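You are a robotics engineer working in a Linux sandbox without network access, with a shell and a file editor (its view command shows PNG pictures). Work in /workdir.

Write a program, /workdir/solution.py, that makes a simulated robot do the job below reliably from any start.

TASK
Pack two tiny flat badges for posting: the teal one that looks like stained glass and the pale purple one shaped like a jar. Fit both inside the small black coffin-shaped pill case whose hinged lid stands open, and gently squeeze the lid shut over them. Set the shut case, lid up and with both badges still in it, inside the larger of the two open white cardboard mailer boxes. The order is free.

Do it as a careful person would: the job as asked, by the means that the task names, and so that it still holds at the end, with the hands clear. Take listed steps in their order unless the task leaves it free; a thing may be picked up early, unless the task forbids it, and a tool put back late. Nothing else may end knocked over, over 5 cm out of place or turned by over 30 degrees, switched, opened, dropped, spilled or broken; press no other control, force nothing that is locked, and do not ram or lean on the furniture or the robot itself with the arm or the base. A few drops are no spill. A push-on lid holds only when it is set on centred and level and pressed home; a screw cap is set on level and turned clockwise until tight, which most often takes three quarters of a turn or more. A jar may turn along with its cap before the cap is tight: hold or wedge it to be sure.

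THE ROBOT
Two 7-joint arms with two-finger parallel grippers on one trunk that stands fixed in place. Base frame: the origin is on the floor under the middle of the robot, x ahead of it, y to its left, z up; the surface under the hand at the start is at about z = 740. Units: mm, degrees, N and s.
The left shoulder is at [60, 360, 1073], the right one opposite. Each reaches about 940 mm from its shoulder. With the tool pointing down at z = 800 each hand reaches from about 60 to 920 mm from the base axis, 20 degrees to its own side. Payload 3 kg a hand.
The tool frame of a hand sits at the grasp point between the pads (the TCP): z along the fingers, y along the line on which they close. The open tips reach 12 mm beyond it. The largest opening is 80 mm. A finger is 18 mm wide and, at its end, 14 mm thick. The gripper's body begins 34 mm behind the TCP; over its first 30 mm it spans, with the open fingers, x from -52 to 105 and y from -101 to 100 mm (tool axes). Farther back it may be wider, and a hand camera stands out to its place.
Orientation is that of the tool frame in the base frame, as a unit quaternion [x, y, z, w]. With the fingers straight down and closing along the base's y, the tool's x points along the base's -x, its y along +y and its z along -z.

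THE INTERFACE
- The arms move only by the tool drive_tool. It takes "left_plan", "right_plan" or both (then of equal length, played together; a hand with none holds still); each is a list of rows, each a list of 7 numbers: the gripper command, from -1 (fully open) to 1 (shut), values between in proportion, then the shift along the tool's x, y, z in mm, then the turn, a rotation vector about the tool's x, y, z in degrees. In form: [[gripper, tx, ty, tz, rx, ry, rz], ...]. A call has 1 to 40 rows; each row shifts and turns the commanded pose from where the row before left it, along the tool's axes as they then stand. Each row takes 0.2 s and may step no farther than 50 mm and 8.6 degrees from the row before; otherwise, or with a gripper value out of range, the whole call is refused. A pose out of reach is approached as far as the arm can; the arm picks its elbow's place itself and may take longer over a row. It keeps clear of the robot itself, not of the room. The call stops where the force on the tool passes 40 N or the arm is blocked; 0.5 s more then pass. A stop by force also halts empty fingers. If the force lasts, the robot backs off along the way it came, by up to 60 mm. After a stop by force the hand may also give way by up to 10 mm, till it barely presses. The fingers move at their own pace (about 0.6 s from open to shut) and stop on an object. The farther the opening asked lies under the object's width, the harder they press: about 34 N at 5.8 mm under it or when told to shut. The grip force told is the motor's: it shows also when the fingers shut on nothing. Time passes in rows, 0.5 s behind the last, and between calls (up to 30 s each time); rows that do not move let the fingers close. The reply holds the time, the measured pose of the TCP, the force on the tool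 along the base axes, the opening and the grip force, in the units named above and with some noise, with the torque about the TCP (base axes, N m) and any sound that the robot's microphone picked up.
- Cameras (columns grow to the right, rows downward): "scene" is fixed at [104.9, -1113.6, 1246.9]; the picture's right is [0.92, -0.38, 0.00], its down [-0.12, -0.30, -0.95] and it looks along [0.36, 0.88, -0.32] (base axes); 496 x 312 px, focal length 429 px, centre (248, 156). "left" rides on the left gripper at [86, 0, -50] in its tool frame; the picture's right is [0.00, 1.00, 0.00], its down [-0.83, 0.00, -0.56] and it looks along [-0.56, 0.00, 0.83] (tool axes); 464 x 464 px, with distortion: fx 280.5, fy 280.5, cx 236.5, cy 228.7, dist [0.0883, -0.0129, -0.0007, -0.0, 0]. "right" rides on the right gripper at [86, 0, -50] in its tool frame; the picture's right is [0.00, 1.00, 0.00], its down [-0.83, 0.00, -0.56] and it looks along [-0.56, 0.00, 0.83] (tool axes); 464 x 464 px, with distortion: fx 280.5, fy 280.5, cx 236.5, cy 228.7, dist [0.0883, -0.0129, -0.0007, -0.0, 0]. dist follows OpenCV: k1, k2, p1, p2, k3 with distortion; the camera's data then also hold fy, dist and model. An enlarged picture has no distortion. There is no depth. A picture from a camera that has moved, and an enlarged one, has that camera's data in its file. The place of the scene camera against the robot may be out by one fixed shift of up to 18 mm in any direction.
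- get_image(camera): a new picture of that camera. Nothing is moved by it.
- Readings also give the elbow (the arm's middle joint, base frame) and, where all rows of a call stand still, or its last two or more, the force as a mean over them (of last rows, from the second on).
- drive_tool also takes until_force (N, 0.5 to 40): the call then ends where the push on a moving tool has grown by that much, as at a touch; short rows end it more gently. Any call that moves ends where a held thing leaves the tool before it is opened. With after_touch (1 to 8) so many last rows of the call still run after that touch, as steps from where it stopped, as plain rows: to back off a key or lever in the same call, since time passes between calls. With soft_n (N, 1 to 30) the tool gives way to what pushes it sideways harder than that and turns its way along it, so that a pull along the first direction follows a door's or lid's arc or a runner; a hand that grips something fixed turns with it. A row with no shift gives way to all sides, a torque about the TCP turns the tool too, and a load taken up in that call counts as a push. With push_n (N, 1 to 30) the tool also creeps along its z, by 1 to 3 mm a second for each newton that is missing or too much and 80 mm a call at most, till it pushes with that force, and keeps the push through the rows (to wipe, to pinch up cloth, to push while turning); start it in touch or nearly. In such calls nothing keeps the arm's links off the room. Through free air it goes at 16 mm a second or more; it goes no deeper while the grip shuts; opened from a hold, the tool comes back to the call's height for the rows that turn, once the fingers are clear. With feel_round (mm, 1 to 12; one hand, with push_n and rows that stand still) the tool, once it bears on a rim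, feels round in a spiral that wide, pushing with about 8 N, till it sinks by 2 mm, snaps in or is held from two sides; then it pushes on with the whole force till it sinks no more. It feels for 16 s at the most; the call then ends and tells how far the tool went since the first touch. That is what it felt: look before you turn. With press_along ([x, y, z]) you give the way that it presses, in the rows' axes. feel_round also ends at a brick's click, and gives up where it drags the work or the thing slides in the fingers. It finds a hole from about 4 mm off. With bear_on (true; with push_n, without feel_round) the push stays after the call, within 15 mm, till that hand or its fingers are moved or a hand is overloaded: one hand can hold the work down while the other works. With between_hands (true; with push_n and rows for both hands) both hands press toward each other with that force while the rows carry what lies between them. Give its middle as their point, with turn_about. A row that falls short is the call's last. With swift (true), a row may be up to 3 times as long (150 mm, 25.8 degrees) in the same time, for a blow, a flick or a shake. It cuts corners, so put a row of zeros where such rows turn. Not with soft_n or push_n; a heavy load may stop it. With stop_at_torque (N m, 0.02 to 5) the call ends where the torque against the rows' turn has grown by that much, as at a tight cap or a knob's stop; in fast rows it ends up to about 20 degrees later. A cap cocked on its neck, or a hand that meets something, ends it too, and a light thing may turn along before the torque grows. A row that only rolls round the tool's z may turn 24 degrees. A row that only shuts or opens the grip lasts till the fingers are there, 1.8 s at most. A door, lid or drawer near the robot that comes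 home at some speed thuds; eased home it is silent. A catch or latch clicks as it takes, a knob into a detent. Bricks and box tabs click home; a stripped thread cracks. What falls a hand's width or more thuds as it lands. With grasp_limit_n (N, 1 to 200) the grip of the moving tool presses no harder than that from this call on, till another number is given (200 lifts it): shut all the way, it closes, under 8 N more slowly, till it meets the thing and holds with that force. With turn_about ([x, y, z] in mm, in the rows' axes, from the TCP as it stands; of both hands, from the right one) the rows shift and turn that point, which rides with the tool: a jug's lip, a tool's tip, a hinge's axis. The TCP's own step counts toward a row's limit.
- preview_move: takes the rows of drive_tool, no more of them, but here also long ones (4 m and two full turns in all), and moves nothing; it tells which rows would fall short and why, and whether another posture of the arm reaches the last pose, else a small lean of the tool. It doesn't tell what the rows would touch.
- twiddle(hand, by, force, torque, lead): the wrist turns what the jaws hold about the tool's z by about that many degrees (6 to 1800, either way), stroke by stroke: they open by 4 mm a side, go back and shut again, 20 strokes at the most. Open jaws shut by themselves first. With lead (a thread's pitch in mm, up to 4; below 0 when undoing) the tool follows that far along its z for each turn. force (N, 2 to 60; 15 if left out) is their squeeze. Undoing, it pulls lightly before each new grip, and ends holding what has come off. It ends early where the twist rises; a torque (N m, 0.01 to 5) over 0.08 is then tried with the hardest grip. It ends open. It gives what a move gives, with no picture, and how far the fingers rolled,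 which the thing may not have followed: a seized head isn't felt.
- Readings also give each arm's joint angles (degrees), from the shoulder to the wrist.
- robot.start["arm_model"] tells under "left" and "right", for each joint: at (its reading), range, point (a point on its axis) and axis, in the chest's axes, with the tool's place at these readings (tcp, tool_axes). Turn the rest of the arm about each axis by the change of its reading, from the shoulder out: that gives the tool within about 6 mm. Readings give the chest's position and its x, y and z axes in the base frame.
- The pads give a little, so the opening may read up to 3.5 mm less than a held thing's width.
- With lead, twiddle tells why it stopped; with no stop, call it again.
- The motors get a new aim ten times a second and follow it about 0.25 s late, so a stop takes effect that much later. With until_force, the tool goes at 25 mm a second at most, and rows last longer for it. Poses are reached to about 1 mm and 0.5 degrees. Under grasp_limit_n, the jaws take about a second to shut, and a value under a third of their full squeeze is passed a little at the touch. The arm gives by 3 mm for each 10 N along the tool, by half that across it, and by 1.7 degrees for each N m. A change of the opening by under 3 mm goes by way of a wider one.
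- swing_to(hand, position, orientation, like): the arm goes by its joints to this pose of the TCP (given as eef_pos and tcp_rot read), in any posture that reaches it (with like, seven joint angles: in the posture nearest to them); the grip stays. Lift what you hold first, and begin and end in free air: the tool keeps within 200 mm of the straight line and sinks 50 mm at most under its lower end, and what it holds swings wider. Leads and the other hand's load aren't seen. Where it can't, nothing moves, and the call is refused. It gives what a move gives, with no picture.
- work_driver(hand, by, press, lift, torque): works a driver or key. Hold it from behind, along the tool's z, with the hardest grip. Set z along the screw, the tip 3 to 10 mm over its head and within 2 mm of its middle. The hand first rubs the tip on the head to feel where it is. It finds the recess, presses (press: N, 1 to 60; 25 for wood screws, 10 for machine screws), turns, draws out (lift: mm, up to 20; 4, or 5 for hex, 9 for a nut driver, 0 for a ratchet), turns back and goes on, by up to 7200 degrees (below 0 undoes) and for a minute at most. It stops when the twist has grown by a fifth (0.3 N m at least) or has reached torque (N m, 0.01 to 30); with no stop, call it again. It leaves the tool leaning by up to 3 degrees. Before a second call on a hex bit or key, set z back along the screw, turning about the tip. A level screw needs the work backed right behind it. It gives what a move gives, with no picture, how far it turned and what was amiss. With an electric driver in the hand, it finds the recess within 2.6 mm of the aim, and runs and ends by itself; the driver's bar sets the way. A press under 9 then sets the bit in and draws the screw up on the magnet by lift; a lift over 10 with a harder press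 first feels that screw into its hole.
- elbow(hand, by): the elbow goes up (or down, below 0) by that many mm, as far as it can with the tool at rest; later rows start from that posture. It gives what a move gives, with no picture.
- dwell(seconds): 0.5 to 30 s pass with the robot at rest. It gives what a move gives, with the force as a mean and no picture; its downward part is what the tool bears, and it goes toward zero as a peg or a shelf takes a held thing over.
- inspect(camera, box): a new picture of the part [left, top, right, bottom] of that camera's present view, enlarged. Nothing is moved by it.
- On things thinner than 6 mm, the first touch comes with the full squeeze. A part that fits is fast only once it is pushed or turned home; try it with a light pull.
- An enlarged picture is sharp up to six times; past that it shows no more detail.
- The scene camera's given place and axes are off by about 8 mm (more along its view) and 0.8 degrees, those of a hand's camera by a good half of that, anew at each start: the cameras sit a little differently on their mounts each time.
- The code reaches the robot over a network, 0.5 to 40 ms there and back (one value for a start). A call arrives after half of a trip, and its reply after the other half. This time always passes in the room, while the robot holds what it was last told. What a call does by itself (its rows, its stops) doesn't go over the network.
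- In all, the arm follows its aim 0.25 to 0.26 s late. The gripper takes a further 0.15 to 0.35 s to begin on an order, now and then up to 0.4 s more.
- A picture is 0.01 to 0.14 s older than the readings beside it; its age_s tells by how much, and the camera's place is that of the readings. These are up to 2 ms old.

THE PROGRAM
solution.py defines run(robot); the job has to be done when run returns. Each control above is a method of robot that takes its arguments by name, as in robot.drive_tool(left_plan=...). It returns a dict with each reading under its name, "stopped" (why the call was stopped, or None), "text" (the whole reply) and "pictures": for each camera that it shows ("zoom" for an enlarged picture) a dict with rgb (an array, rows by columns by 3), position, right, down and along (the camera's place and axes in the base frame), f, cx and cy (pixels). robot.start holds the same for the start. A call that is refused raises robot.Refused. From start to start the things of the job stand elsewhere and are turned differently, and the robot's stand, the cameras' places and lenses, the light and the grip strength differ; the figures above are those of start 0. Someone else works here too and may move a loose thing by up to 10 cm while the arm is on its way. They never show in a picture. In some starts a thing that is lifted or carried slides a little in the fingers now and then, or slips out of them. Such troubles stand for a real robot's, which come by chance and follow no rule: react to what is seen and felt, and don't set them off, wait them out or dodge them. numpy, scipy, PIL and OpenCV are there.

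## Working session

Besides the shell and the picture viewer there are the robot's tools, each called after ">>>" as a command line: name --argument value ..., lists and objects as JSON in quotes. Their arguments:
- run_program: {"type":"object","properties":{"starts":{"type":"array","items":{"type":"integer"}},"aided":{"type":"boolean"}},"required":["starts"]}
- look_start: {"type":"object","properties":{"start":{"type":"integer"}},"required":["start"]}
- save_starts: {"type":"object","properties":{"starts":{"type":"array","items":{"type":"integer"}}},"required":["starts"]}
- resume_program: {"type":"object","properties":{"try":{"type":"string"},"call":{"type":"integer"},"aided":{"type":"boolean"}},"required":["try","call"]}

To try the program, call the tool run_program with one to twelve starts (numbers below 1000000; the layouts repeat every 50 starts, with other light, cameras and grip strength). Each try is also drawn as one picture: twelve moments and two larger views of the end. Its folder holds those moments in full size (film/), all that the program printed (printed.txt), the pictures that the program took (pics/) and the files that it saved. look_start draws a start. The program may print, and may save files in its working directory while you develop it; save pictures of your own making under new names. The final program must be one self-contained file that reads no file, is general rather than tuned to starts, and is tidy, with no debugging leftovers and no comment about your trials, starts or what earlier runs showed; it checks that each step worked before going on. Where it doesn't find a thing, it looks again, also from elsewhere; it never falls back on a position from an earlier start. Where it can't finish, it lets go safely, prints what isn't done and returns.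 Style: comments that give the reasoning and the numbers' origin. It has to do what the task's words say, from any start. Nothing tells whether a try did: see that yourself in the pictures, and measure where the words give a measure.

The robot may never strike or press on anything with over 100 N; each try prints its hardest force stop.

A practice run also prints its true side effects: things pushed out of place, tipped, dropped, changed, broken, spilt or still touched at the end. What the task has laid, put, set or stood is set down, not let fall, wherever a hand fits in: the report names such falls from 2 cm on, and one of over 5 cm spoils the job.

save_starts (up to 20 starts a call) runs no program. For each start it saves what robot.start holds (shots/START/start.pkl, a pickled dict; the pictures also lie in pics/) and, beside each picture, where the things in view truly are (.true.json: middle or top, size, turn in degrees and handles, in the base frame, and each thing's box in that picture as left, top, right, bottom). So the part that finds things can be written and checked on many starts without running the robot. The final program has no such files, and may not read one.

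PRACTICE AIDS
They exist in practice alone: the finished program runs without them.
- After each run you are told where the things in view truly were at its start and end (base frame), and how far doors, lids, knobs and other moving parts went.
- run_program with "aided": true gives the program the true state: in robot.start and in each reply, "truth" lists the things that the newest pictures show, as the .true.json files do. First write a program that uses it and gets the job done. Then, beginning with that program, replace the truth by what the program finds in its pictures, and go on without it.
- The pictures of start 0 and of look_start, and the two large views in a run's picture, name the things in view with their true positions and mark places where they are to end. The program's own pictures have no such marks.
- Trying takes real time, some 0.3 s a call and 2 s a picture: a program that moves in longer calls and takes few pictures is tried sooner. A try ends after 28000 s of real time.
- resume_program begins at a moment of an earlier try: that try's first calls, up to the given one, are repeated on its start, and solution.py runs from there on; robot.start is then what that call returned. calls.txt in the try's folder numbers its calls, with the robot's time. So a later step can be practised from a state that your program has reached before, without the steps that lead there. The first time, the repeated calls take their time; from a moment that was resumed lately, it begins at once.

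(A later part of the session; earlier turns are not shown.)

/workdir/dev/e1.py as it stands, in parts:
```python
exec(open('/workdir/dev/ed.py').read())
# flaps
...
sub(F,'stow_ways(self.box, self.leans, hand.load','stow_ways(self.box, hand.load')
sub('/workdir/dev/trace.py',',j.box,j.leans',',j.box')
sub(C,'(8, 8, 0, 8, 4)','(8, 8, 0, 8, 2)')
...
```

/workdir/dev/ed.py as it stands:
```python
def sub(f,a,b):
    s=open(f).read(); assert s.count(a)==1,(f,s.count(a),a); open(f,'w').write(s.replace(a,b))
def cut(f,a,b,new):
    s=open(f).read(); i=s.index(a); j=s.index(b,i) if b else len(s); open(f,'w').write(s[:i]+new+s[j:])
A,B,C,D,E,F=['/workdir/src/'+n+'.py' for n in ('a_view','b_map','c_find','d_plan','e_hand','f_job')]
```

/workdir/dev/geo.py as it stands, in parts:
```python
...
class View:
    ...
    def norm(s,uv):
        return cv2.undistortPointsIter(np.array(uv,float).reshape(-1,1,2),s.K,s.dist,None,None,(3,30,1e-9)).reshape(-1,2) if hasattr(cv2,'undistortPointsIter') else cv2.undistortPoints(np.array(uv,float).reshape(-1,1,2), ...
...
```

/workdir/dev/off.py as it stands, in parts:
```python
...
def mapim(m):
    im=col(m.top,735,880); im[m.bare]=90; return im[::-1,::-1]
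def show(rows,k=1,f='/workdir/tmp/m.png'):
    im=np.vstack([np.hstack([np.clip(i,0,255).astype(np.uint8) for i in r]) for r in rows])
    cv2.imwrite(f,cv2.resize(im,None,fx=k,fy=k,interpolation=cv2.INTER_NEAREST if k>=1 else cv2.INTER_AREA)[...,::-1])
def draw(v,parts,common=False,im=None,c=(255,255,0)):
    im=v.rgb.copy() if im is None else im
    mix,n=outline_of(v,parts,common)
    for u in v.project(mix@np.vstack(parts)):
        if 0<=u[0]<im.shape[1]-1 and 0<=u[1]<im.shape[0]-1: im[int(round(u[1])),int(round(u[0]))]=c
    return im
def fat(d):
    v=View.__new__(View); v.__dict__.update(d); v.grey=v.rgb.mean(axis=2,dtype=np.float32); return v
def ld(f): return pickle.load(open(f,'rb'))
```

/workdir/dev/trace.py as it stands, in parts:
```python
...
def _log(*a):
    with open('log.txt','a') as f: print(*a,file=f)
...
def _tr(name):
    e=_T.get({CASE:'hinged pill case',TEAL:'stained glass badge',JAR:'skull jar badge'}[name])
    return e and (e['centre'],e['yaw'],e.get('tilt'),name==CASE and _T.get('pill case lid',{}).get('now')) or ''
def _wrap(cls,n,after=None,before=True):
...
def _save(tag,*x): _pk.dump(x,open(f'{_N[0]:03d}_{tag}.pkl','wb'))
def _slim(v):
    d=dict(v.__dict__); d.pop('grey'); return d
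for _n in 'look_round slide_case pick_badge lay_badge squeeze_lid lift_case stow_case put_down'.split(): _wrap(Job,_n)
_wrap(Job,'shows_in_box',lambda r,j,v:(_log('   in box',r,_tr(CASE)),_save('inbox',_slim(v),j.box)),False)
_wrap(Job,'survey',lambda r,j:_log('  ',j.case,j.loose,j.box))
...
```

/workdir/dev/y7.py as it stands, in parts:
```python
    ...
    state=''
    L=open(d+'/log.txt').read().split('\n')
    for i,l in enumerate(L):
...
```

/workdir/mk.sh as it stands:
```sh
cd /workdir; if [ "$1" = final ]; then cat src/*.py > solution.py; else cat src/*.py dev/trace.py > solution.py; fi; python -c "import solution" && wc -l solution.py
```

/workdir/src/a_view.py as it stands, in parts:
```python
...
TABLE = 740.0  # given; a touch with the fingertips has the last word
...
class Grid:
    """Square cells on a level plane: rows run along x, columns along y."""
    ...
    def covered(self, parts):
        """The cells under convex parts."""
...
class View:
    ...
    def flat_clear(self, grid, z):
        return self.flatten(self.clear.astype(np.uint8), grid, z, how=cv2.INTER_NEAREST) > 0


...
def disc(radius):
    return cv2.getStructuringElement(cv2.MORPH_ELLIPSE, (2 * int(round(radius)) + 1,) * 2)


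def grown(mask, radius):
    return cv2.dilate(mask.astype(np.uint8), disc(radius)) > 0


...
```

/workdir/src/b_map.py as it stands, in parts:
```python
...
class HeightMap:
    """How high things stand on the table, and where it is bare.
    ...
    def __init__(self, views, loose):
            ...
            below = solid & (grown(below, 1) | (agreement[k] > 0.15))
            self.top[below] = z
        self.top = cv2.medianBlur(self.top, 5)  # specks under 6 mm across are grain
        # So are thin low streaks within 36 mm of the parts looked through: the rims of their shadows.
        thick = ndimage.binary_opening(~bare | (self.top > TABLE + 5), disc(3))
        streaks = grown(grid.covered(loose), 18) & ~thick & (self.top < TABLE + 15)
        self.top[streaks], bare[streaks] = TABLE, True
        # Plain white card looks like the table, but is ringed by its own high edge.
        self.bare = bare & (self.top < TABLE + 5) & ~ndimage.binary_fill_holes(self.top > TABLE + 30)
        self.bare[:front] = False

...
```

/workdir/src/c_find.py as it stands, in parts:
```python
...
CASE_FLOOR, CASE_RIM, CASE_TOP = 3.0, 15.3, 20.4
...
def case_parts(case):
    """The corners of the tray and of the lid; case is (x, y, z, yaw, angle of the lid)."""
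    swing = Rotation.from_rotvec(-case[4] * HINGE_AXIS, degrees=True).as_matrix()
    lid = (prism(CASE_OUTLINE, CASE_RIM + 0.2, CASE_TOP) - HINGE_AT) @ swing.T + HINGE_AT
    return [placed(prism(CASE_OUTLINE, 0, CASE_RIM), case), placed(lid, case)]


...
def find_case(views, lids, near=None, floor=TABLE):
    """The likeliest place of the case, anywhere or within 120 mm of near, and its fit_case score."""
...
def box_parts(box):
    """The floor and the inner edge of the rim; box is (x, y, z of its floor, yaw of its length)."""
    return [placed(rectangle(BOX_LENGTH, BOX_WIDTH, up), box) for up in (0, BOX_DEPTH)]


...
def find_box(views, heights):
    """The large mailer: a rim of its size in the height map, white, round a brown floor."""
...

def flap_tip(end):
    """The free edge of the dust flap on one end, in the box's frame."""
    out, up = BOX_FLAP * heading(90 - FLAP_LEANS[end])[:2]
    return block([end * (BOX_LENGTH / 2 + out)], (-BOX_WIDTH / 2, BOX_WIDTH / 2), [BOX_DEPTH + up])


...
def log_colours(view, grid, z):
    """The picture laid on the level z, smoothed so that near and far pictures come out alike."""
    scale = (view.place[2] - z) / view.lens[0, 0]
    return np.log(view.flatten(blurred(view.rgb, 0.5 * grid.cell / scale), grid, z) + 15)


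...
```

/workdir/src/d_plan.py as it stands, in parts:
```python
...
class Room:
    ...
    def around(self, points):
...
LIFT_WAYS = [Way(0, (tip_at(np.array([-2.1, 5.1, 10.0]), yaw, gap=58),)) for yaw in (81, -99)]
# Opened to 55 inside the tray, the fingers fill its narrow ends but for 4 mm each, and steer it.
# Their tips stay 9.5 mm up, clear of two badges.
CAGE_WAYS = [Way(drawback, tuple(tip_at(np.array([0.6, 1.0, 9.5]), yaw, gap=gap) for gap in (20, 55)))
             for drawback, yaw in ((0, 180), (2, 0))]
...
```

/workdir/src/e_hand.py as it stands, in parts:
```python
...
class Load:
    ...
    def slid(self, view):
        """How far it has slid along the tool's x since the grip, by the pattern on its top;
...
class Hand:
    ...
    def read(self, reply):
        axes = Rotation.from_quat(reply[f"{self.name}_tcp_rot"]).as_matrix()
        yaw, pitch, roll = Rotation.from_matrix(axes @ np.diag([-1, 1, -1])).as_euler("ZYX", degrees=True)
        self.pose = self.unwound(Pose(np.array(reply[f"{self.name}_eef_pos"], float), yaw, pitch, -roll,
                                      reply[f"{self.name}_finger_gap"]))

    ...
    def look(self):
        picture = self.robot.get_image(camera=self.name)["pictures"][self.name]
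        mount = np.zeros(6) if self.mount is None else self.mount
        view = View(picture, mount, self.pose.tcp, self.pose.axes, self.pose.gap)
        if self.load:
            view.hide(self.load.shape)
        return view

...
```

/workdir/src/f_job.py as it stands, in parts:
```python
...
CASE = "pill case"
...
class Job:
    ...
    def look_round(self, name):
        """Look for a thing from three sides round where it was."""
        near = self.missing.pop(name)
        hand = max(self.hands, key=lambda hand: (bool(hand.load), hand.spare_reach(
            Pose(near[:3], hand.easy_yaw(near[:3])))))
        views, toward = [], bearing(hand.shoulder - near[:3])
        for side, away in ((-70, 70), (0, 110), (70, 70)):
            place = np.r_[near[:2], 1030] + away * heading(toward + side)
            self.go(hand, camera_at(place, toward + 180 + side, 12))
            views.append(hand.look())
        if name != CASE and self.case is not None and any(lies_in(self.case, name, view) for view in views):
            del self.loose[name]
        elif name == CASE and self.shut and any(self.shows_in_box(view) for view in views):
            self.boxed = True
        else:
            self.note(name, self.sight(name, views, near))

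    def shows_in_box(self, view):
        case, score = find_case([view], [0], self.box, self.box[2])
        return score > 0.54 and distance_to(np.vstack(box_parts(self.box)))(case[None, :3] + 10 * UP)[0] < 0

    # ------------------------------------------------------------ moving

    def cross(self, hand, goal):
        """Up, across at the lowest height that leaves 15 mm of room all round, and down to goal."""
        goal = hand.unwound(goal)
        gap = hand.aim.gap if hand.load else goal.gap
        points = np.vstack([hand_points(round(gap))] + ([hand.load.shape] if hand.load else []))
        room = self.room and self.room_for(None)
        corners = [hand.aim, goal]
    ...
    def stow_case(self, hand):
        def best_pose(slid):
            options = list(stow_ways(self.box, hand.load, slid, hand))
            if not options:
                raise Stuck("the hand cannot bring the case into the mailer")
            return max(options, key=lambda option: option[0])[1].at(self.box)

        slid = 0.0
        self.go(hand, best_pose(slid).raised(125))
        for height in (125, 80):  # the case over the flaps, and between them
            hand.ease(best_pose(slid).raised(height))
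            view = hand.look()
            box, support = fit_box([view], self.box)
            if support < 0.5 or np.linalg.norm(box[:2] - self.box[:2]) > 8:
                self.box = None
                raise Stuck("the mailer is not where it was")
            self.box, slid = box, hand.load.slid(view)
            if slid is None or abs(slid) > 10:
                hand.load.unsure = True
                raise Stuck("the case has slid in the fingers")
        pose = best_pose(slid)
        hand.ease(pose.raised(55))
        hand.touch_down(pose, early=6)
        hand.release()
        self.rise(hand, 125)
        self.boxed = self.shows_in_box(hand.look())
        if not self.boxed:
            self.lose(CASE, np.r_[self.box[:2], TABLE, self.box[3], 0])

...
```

```bash
cd /workdir && cat > /tmp/p.py <<'E'
exec(open('/workdir/dev/ed.py').read())
sub(D,'''# Opened to 55 inside the tray, the fingers fill its narrow ends but for 4 mm each, and steer it.
# Their tips stay 9.5 mm up, clear of two badges.''','''# Inside the tray the fingers would jam at an opening of 52. At 44 they have 4 mm of play at each
# narrow end, and steer it. Their tips stay 9.5 mm up, clear of two badges.''')
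sub(D,'for gap in (20, 55)','for gap in (20, 44)')
E
python /tmp/p.py; cat > dev/y9.py <<'E'
exec(open('/workdir/dev/off.py').read())
ims=[]
for f in sorted(glob.glob('/workdir/runs/015_start86/*inbox.pkl')):
    v,box=ld(f); v=fat(v); c,s=find_case([v],[0],box,box[2]); print(f[-14:],c,s); ims.append(v.rgb if c is None else draw(v,case_parts(c)))
a,b,shape=ld(sorted(glob.glob('/workdir/runs/015_start86/*slid.pkl'))[0])
ims+=[a['rgb'],b['rgb'],ld('/workdir/runs/015_start86/161_sight.pkl')[1][0]['rgb'],ld('/workdir/runs/015_start86/096_sight.pkl')[1][0]['rgb']]
show([ims[:4],ims[4:8]],.75)
E
python dev/y9.py
```

```text
/240_inbox.pkl [ 694.51 -139.38  760.34   36.78    0.  ] 0.4015151515151515
/249_inbox.pkl [763.42 -92.97 760.34 147.95   0.  ] 0.48872180451127817Traceback (most recent call last):
  File "/workdir/dev/y9.py", line 7, in <module>
    show([ims[:4],ims[4:8]],.75)
    ~~~~^^^^^^^^^^^^^^^^^^^^^^^^
  File "<string>", line 27, in show
    return _nx.concatenate(arrs, 0, dtype=dtype, casting=casting)
           ~~~~~~~~~~~~~~~^^^^^^^^^^^^^^^^^^^^^^^^^^^^^^^^^^^^^^^
ValueError: all the input array dimensions except for the concatenation axis must match exactly, but along dimension 1, the array at index 0 has size 1856 and the array at index 1 has size 928
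```

View /workdir/tmp/m.png

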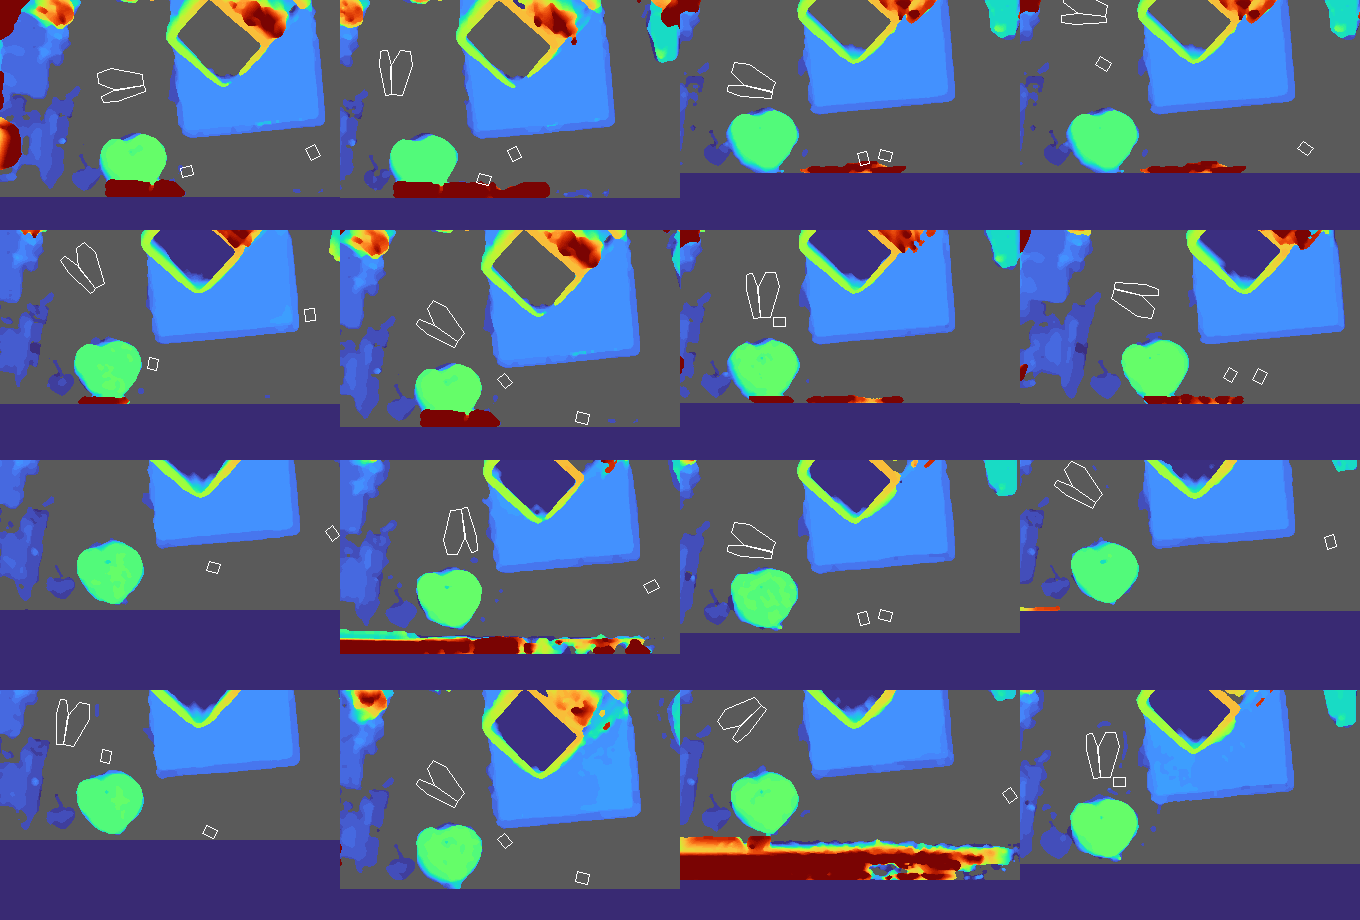

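```bash
cd /workdir && sed -i 's/show(\[ims\[:4\],ims\[4:8\]\],.75)/show([ims[:3],ims[3:6]],.9)/' dev/y9.py && python dev/y9.py
```

```text
/240_inbox.pkl [ 694.51 -139.38  760.34   36.78    0.  ] 0.4015151515151515
/249_inbox.pkl [763.42 -92.97 760.34 147.95   0.  ] 0.48872180451127817
```

View /workdir/tmp/m.png

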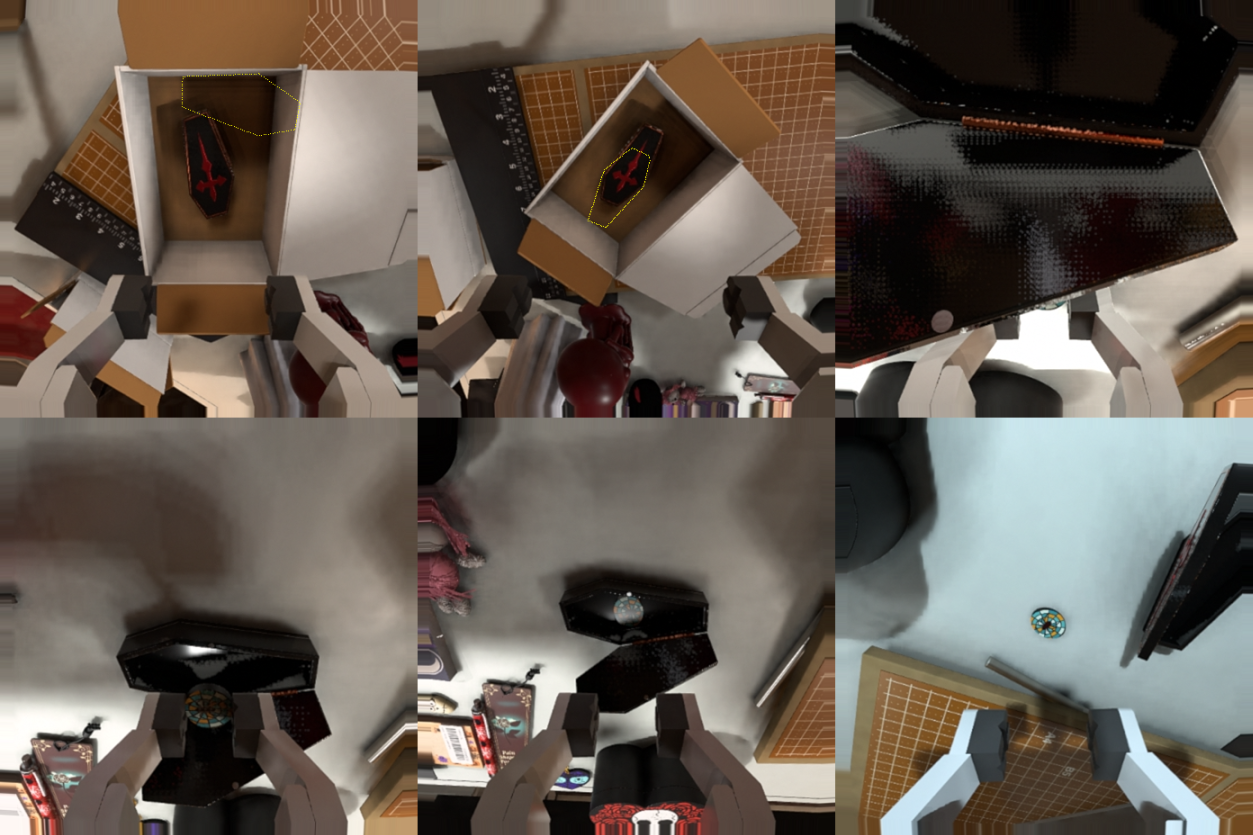

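```bash
cd /workdir && cat > /tmp/p.py <<'E'
exec(open('/workdir/dev/ed.py').read())
sub(C,'def flap_tip(','''def holds_case(box, view):
    """Whether the red cross on top of the case's lid shows over the mailer's brown floor.
    It has some 350 square mm, and red outdoes green in it twice as much as in the floor."""
    grid, z = Grid.around(box, 100, 1.0), box[2] + CASE_TOP
    red, green, blue = cv2.split(log_colours(view, grid, z))
    cross = (red > green + 0.7) & (blue > green - 0.2) & view.flat_clear(grid, z)
    return np.sum(cross & grid.covered(box_parts(box))) > 90


def flap_tip(''')
cut(F,'    def shows_in_box(','    # ------------------------------------------------------------ moving','')
sub(F,'''        elif name == CASE and self.shut and any(self.shows_in_box(view) for view in views):''','''        elif name == CASE and self.shut and any(holds_case(self.box, view) for view in views):''')
sub(F,'self.shows_in_box(hand.look())','holds_case(self.box, hand.look())')
sub('/workdir/dev/trace.py',"_wrap(Job,'shows_in_box',lambda r,j,v:(_log('   in box',r,_tr(CASE)),_save('inbox',_slim(v),j.box)),False)","_wrap(None,'holds_case',lambda r,b,v:(_log('   in box',r,_tr(CASE)),_save('inbox',_slim(v),b)),False)")
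E
python /tmp/p.py; sh mk.sh; cat > dev/y9.py <<'E'
exec(open('/workdir/dev/off.py').read())
def n(box,view):
    grid, z = Grid.around(box, 100, 1.0), box[2] + CASE_TOP
    red, green, blue = cv2.split(log_colours(view, grid, z)); m=grid.covered(box_parts(box))& view.flat_clear(grid, z)
    return [int(np.sum((red > green + t) & (blue > green - 0.2) &m)) for t in (.5,.6,.7,.8,1)]
for f in sorted(glob.glob('/workdir/runs/01[5-9]*/*inbox.pkl')+glob.glob('/workdir/runs/02*/*inbox.pkl')):
    v,box=ld(f); print(f[14:],n(box,fat(v)))
if len(sys.argv)>1:
  for f in sorted(glob.glob('/workdir/runs/015*/048_survey.pkl')):
    vs,_=ld(f); V=[fat(v) for v in vs]; top,bare=ld(f.replace('survey','map'))
    import re; l=open(os.path.dirname(f)+'/log.txt').read().split('\n')[1]; box=np.array(l[l.rindex('[')+1:-1].split(),float)
    print(f[14:],np.max([n(box,v) for v in V if v.place[0]<box[0]-30 and np.linalg.norm(v.place[:2]-box[:2])<260],axis=0))
E
python dev/y9.py 1; cat > dev/z3.py <<'E'
exec(open('/workdir/dev/off.py').read())
ims=[]
for r in sys.argv[1:]:
    top,bare=ld(f'/workdir/runs/{r}/048_map.pkl'); m=HeightMap.__new__(HeightMap); m.top,m.bare=top,bare
    ims.append(mapim(m)[70:,60:-110])
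ims+=[ims[0]*0]*(-len(ims)%4)
show([ims[i:i+4] for i in range(0,len(ims),4)])
E
python dev/z3.py $(ls runs | grep 015_)
```

```text
1686 solution.py
015_start86/240_inbox.pkl [548, 491, 460, 411, 303]
015_start86/249_inbox.pkl [578, 536, 480, 432, 308]
015_start53/048_survey.pkl [0 0 0 0 0]
015_start55/048_survey.pkl [0 0 0 0 0]
015_start58/048_survey.pkl [0 0 0 0 0]
015_start59/048_survey.pkl [0 0 0 0 0]
015_start72/048_survey.pkl [0 0 0 0 0]
015_start83/048_survey.pkl [0 0 0 0 0]
015_start85/048_survey.pkl [0 0 0 0 0]
015_start86/048_survey.pkl [0 0 0 0 0]
```

View /workdir/tmp/m.png

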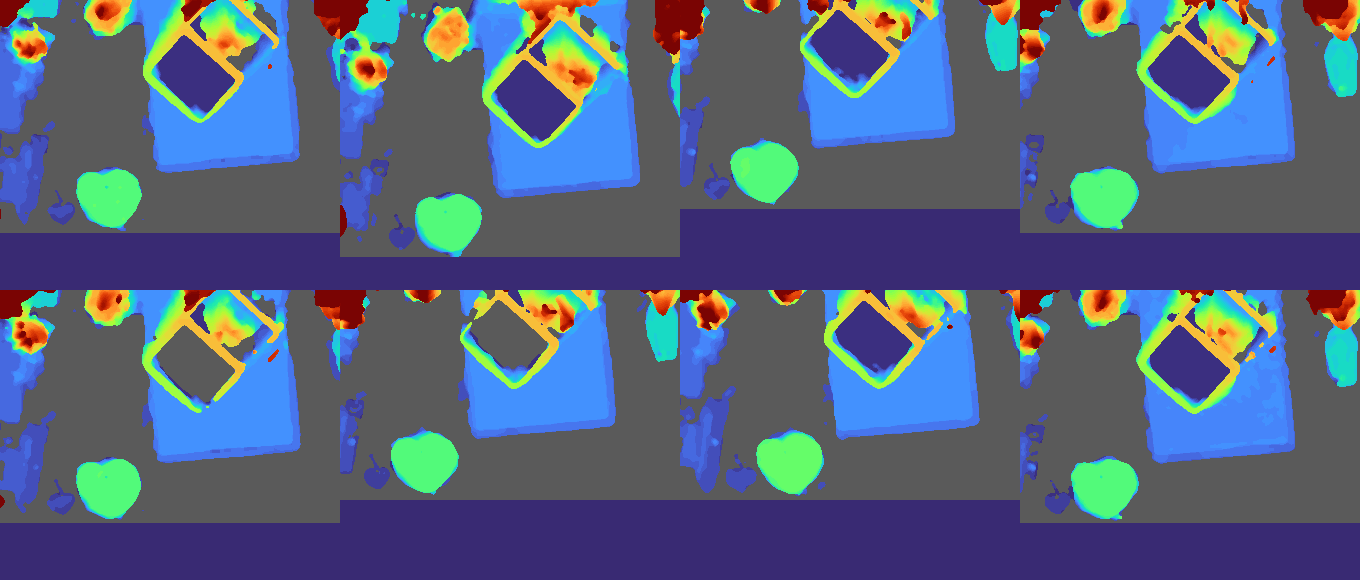

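```bash
cd /workdir && cat > /tmp/p.py <<'E'
exec(open('/workdir/dev/ed.py').read())
sub(B,'''        self.bare = bare & (self.top < TABLE + 5) & ~ndimage.binary_fill_holes(self.top > TABLE + 30)
''','''        ring = grown(self.top > TABLE + 30, 5)
        ringed = grown(ndimage.binary_fill_holes(ring) & ~ring, 6)
        self.top[ringed] = np.maximum(self.top, cv2.dilate(self.top, disc(30)).clip(0, TABLE + 75))[ringed]
        self.bare = bare & (self.top < TABLE + 5)
''')
E
python /tmp/p.py; sh mk.sh; cat > dev/y1.py <<'E'
exec(open('/workdir/dev/off.py').read())
for run in sys.argv[1:]:
    vs,loose=ld(f'/workdir/runs/{run}/048_survey.pkl'); V=[fat(v) for v in vs]
    m=HeightMap(V,loose); box=find_box(V,m); pickle.dump((m.top,m.bare,None,None,box),open(f'/workdir/tmp/sv_{run}.pkl','wb'))
    pickle.dump((m.top,m.bare),open(f'/workdir/runs/{run}/048_map.pkl','wb'))
E
rm tmp/sv_*; (python dev/y1.py 015_start53 015_start55 015_start58 015_start59 & python dev/y1.py 015_start72 015_start83 015_start85 015_start86; wait); python dev/z3.py 015_start55 015_start72 015_start83 015_start85
```

```text
1689 solution.py
```

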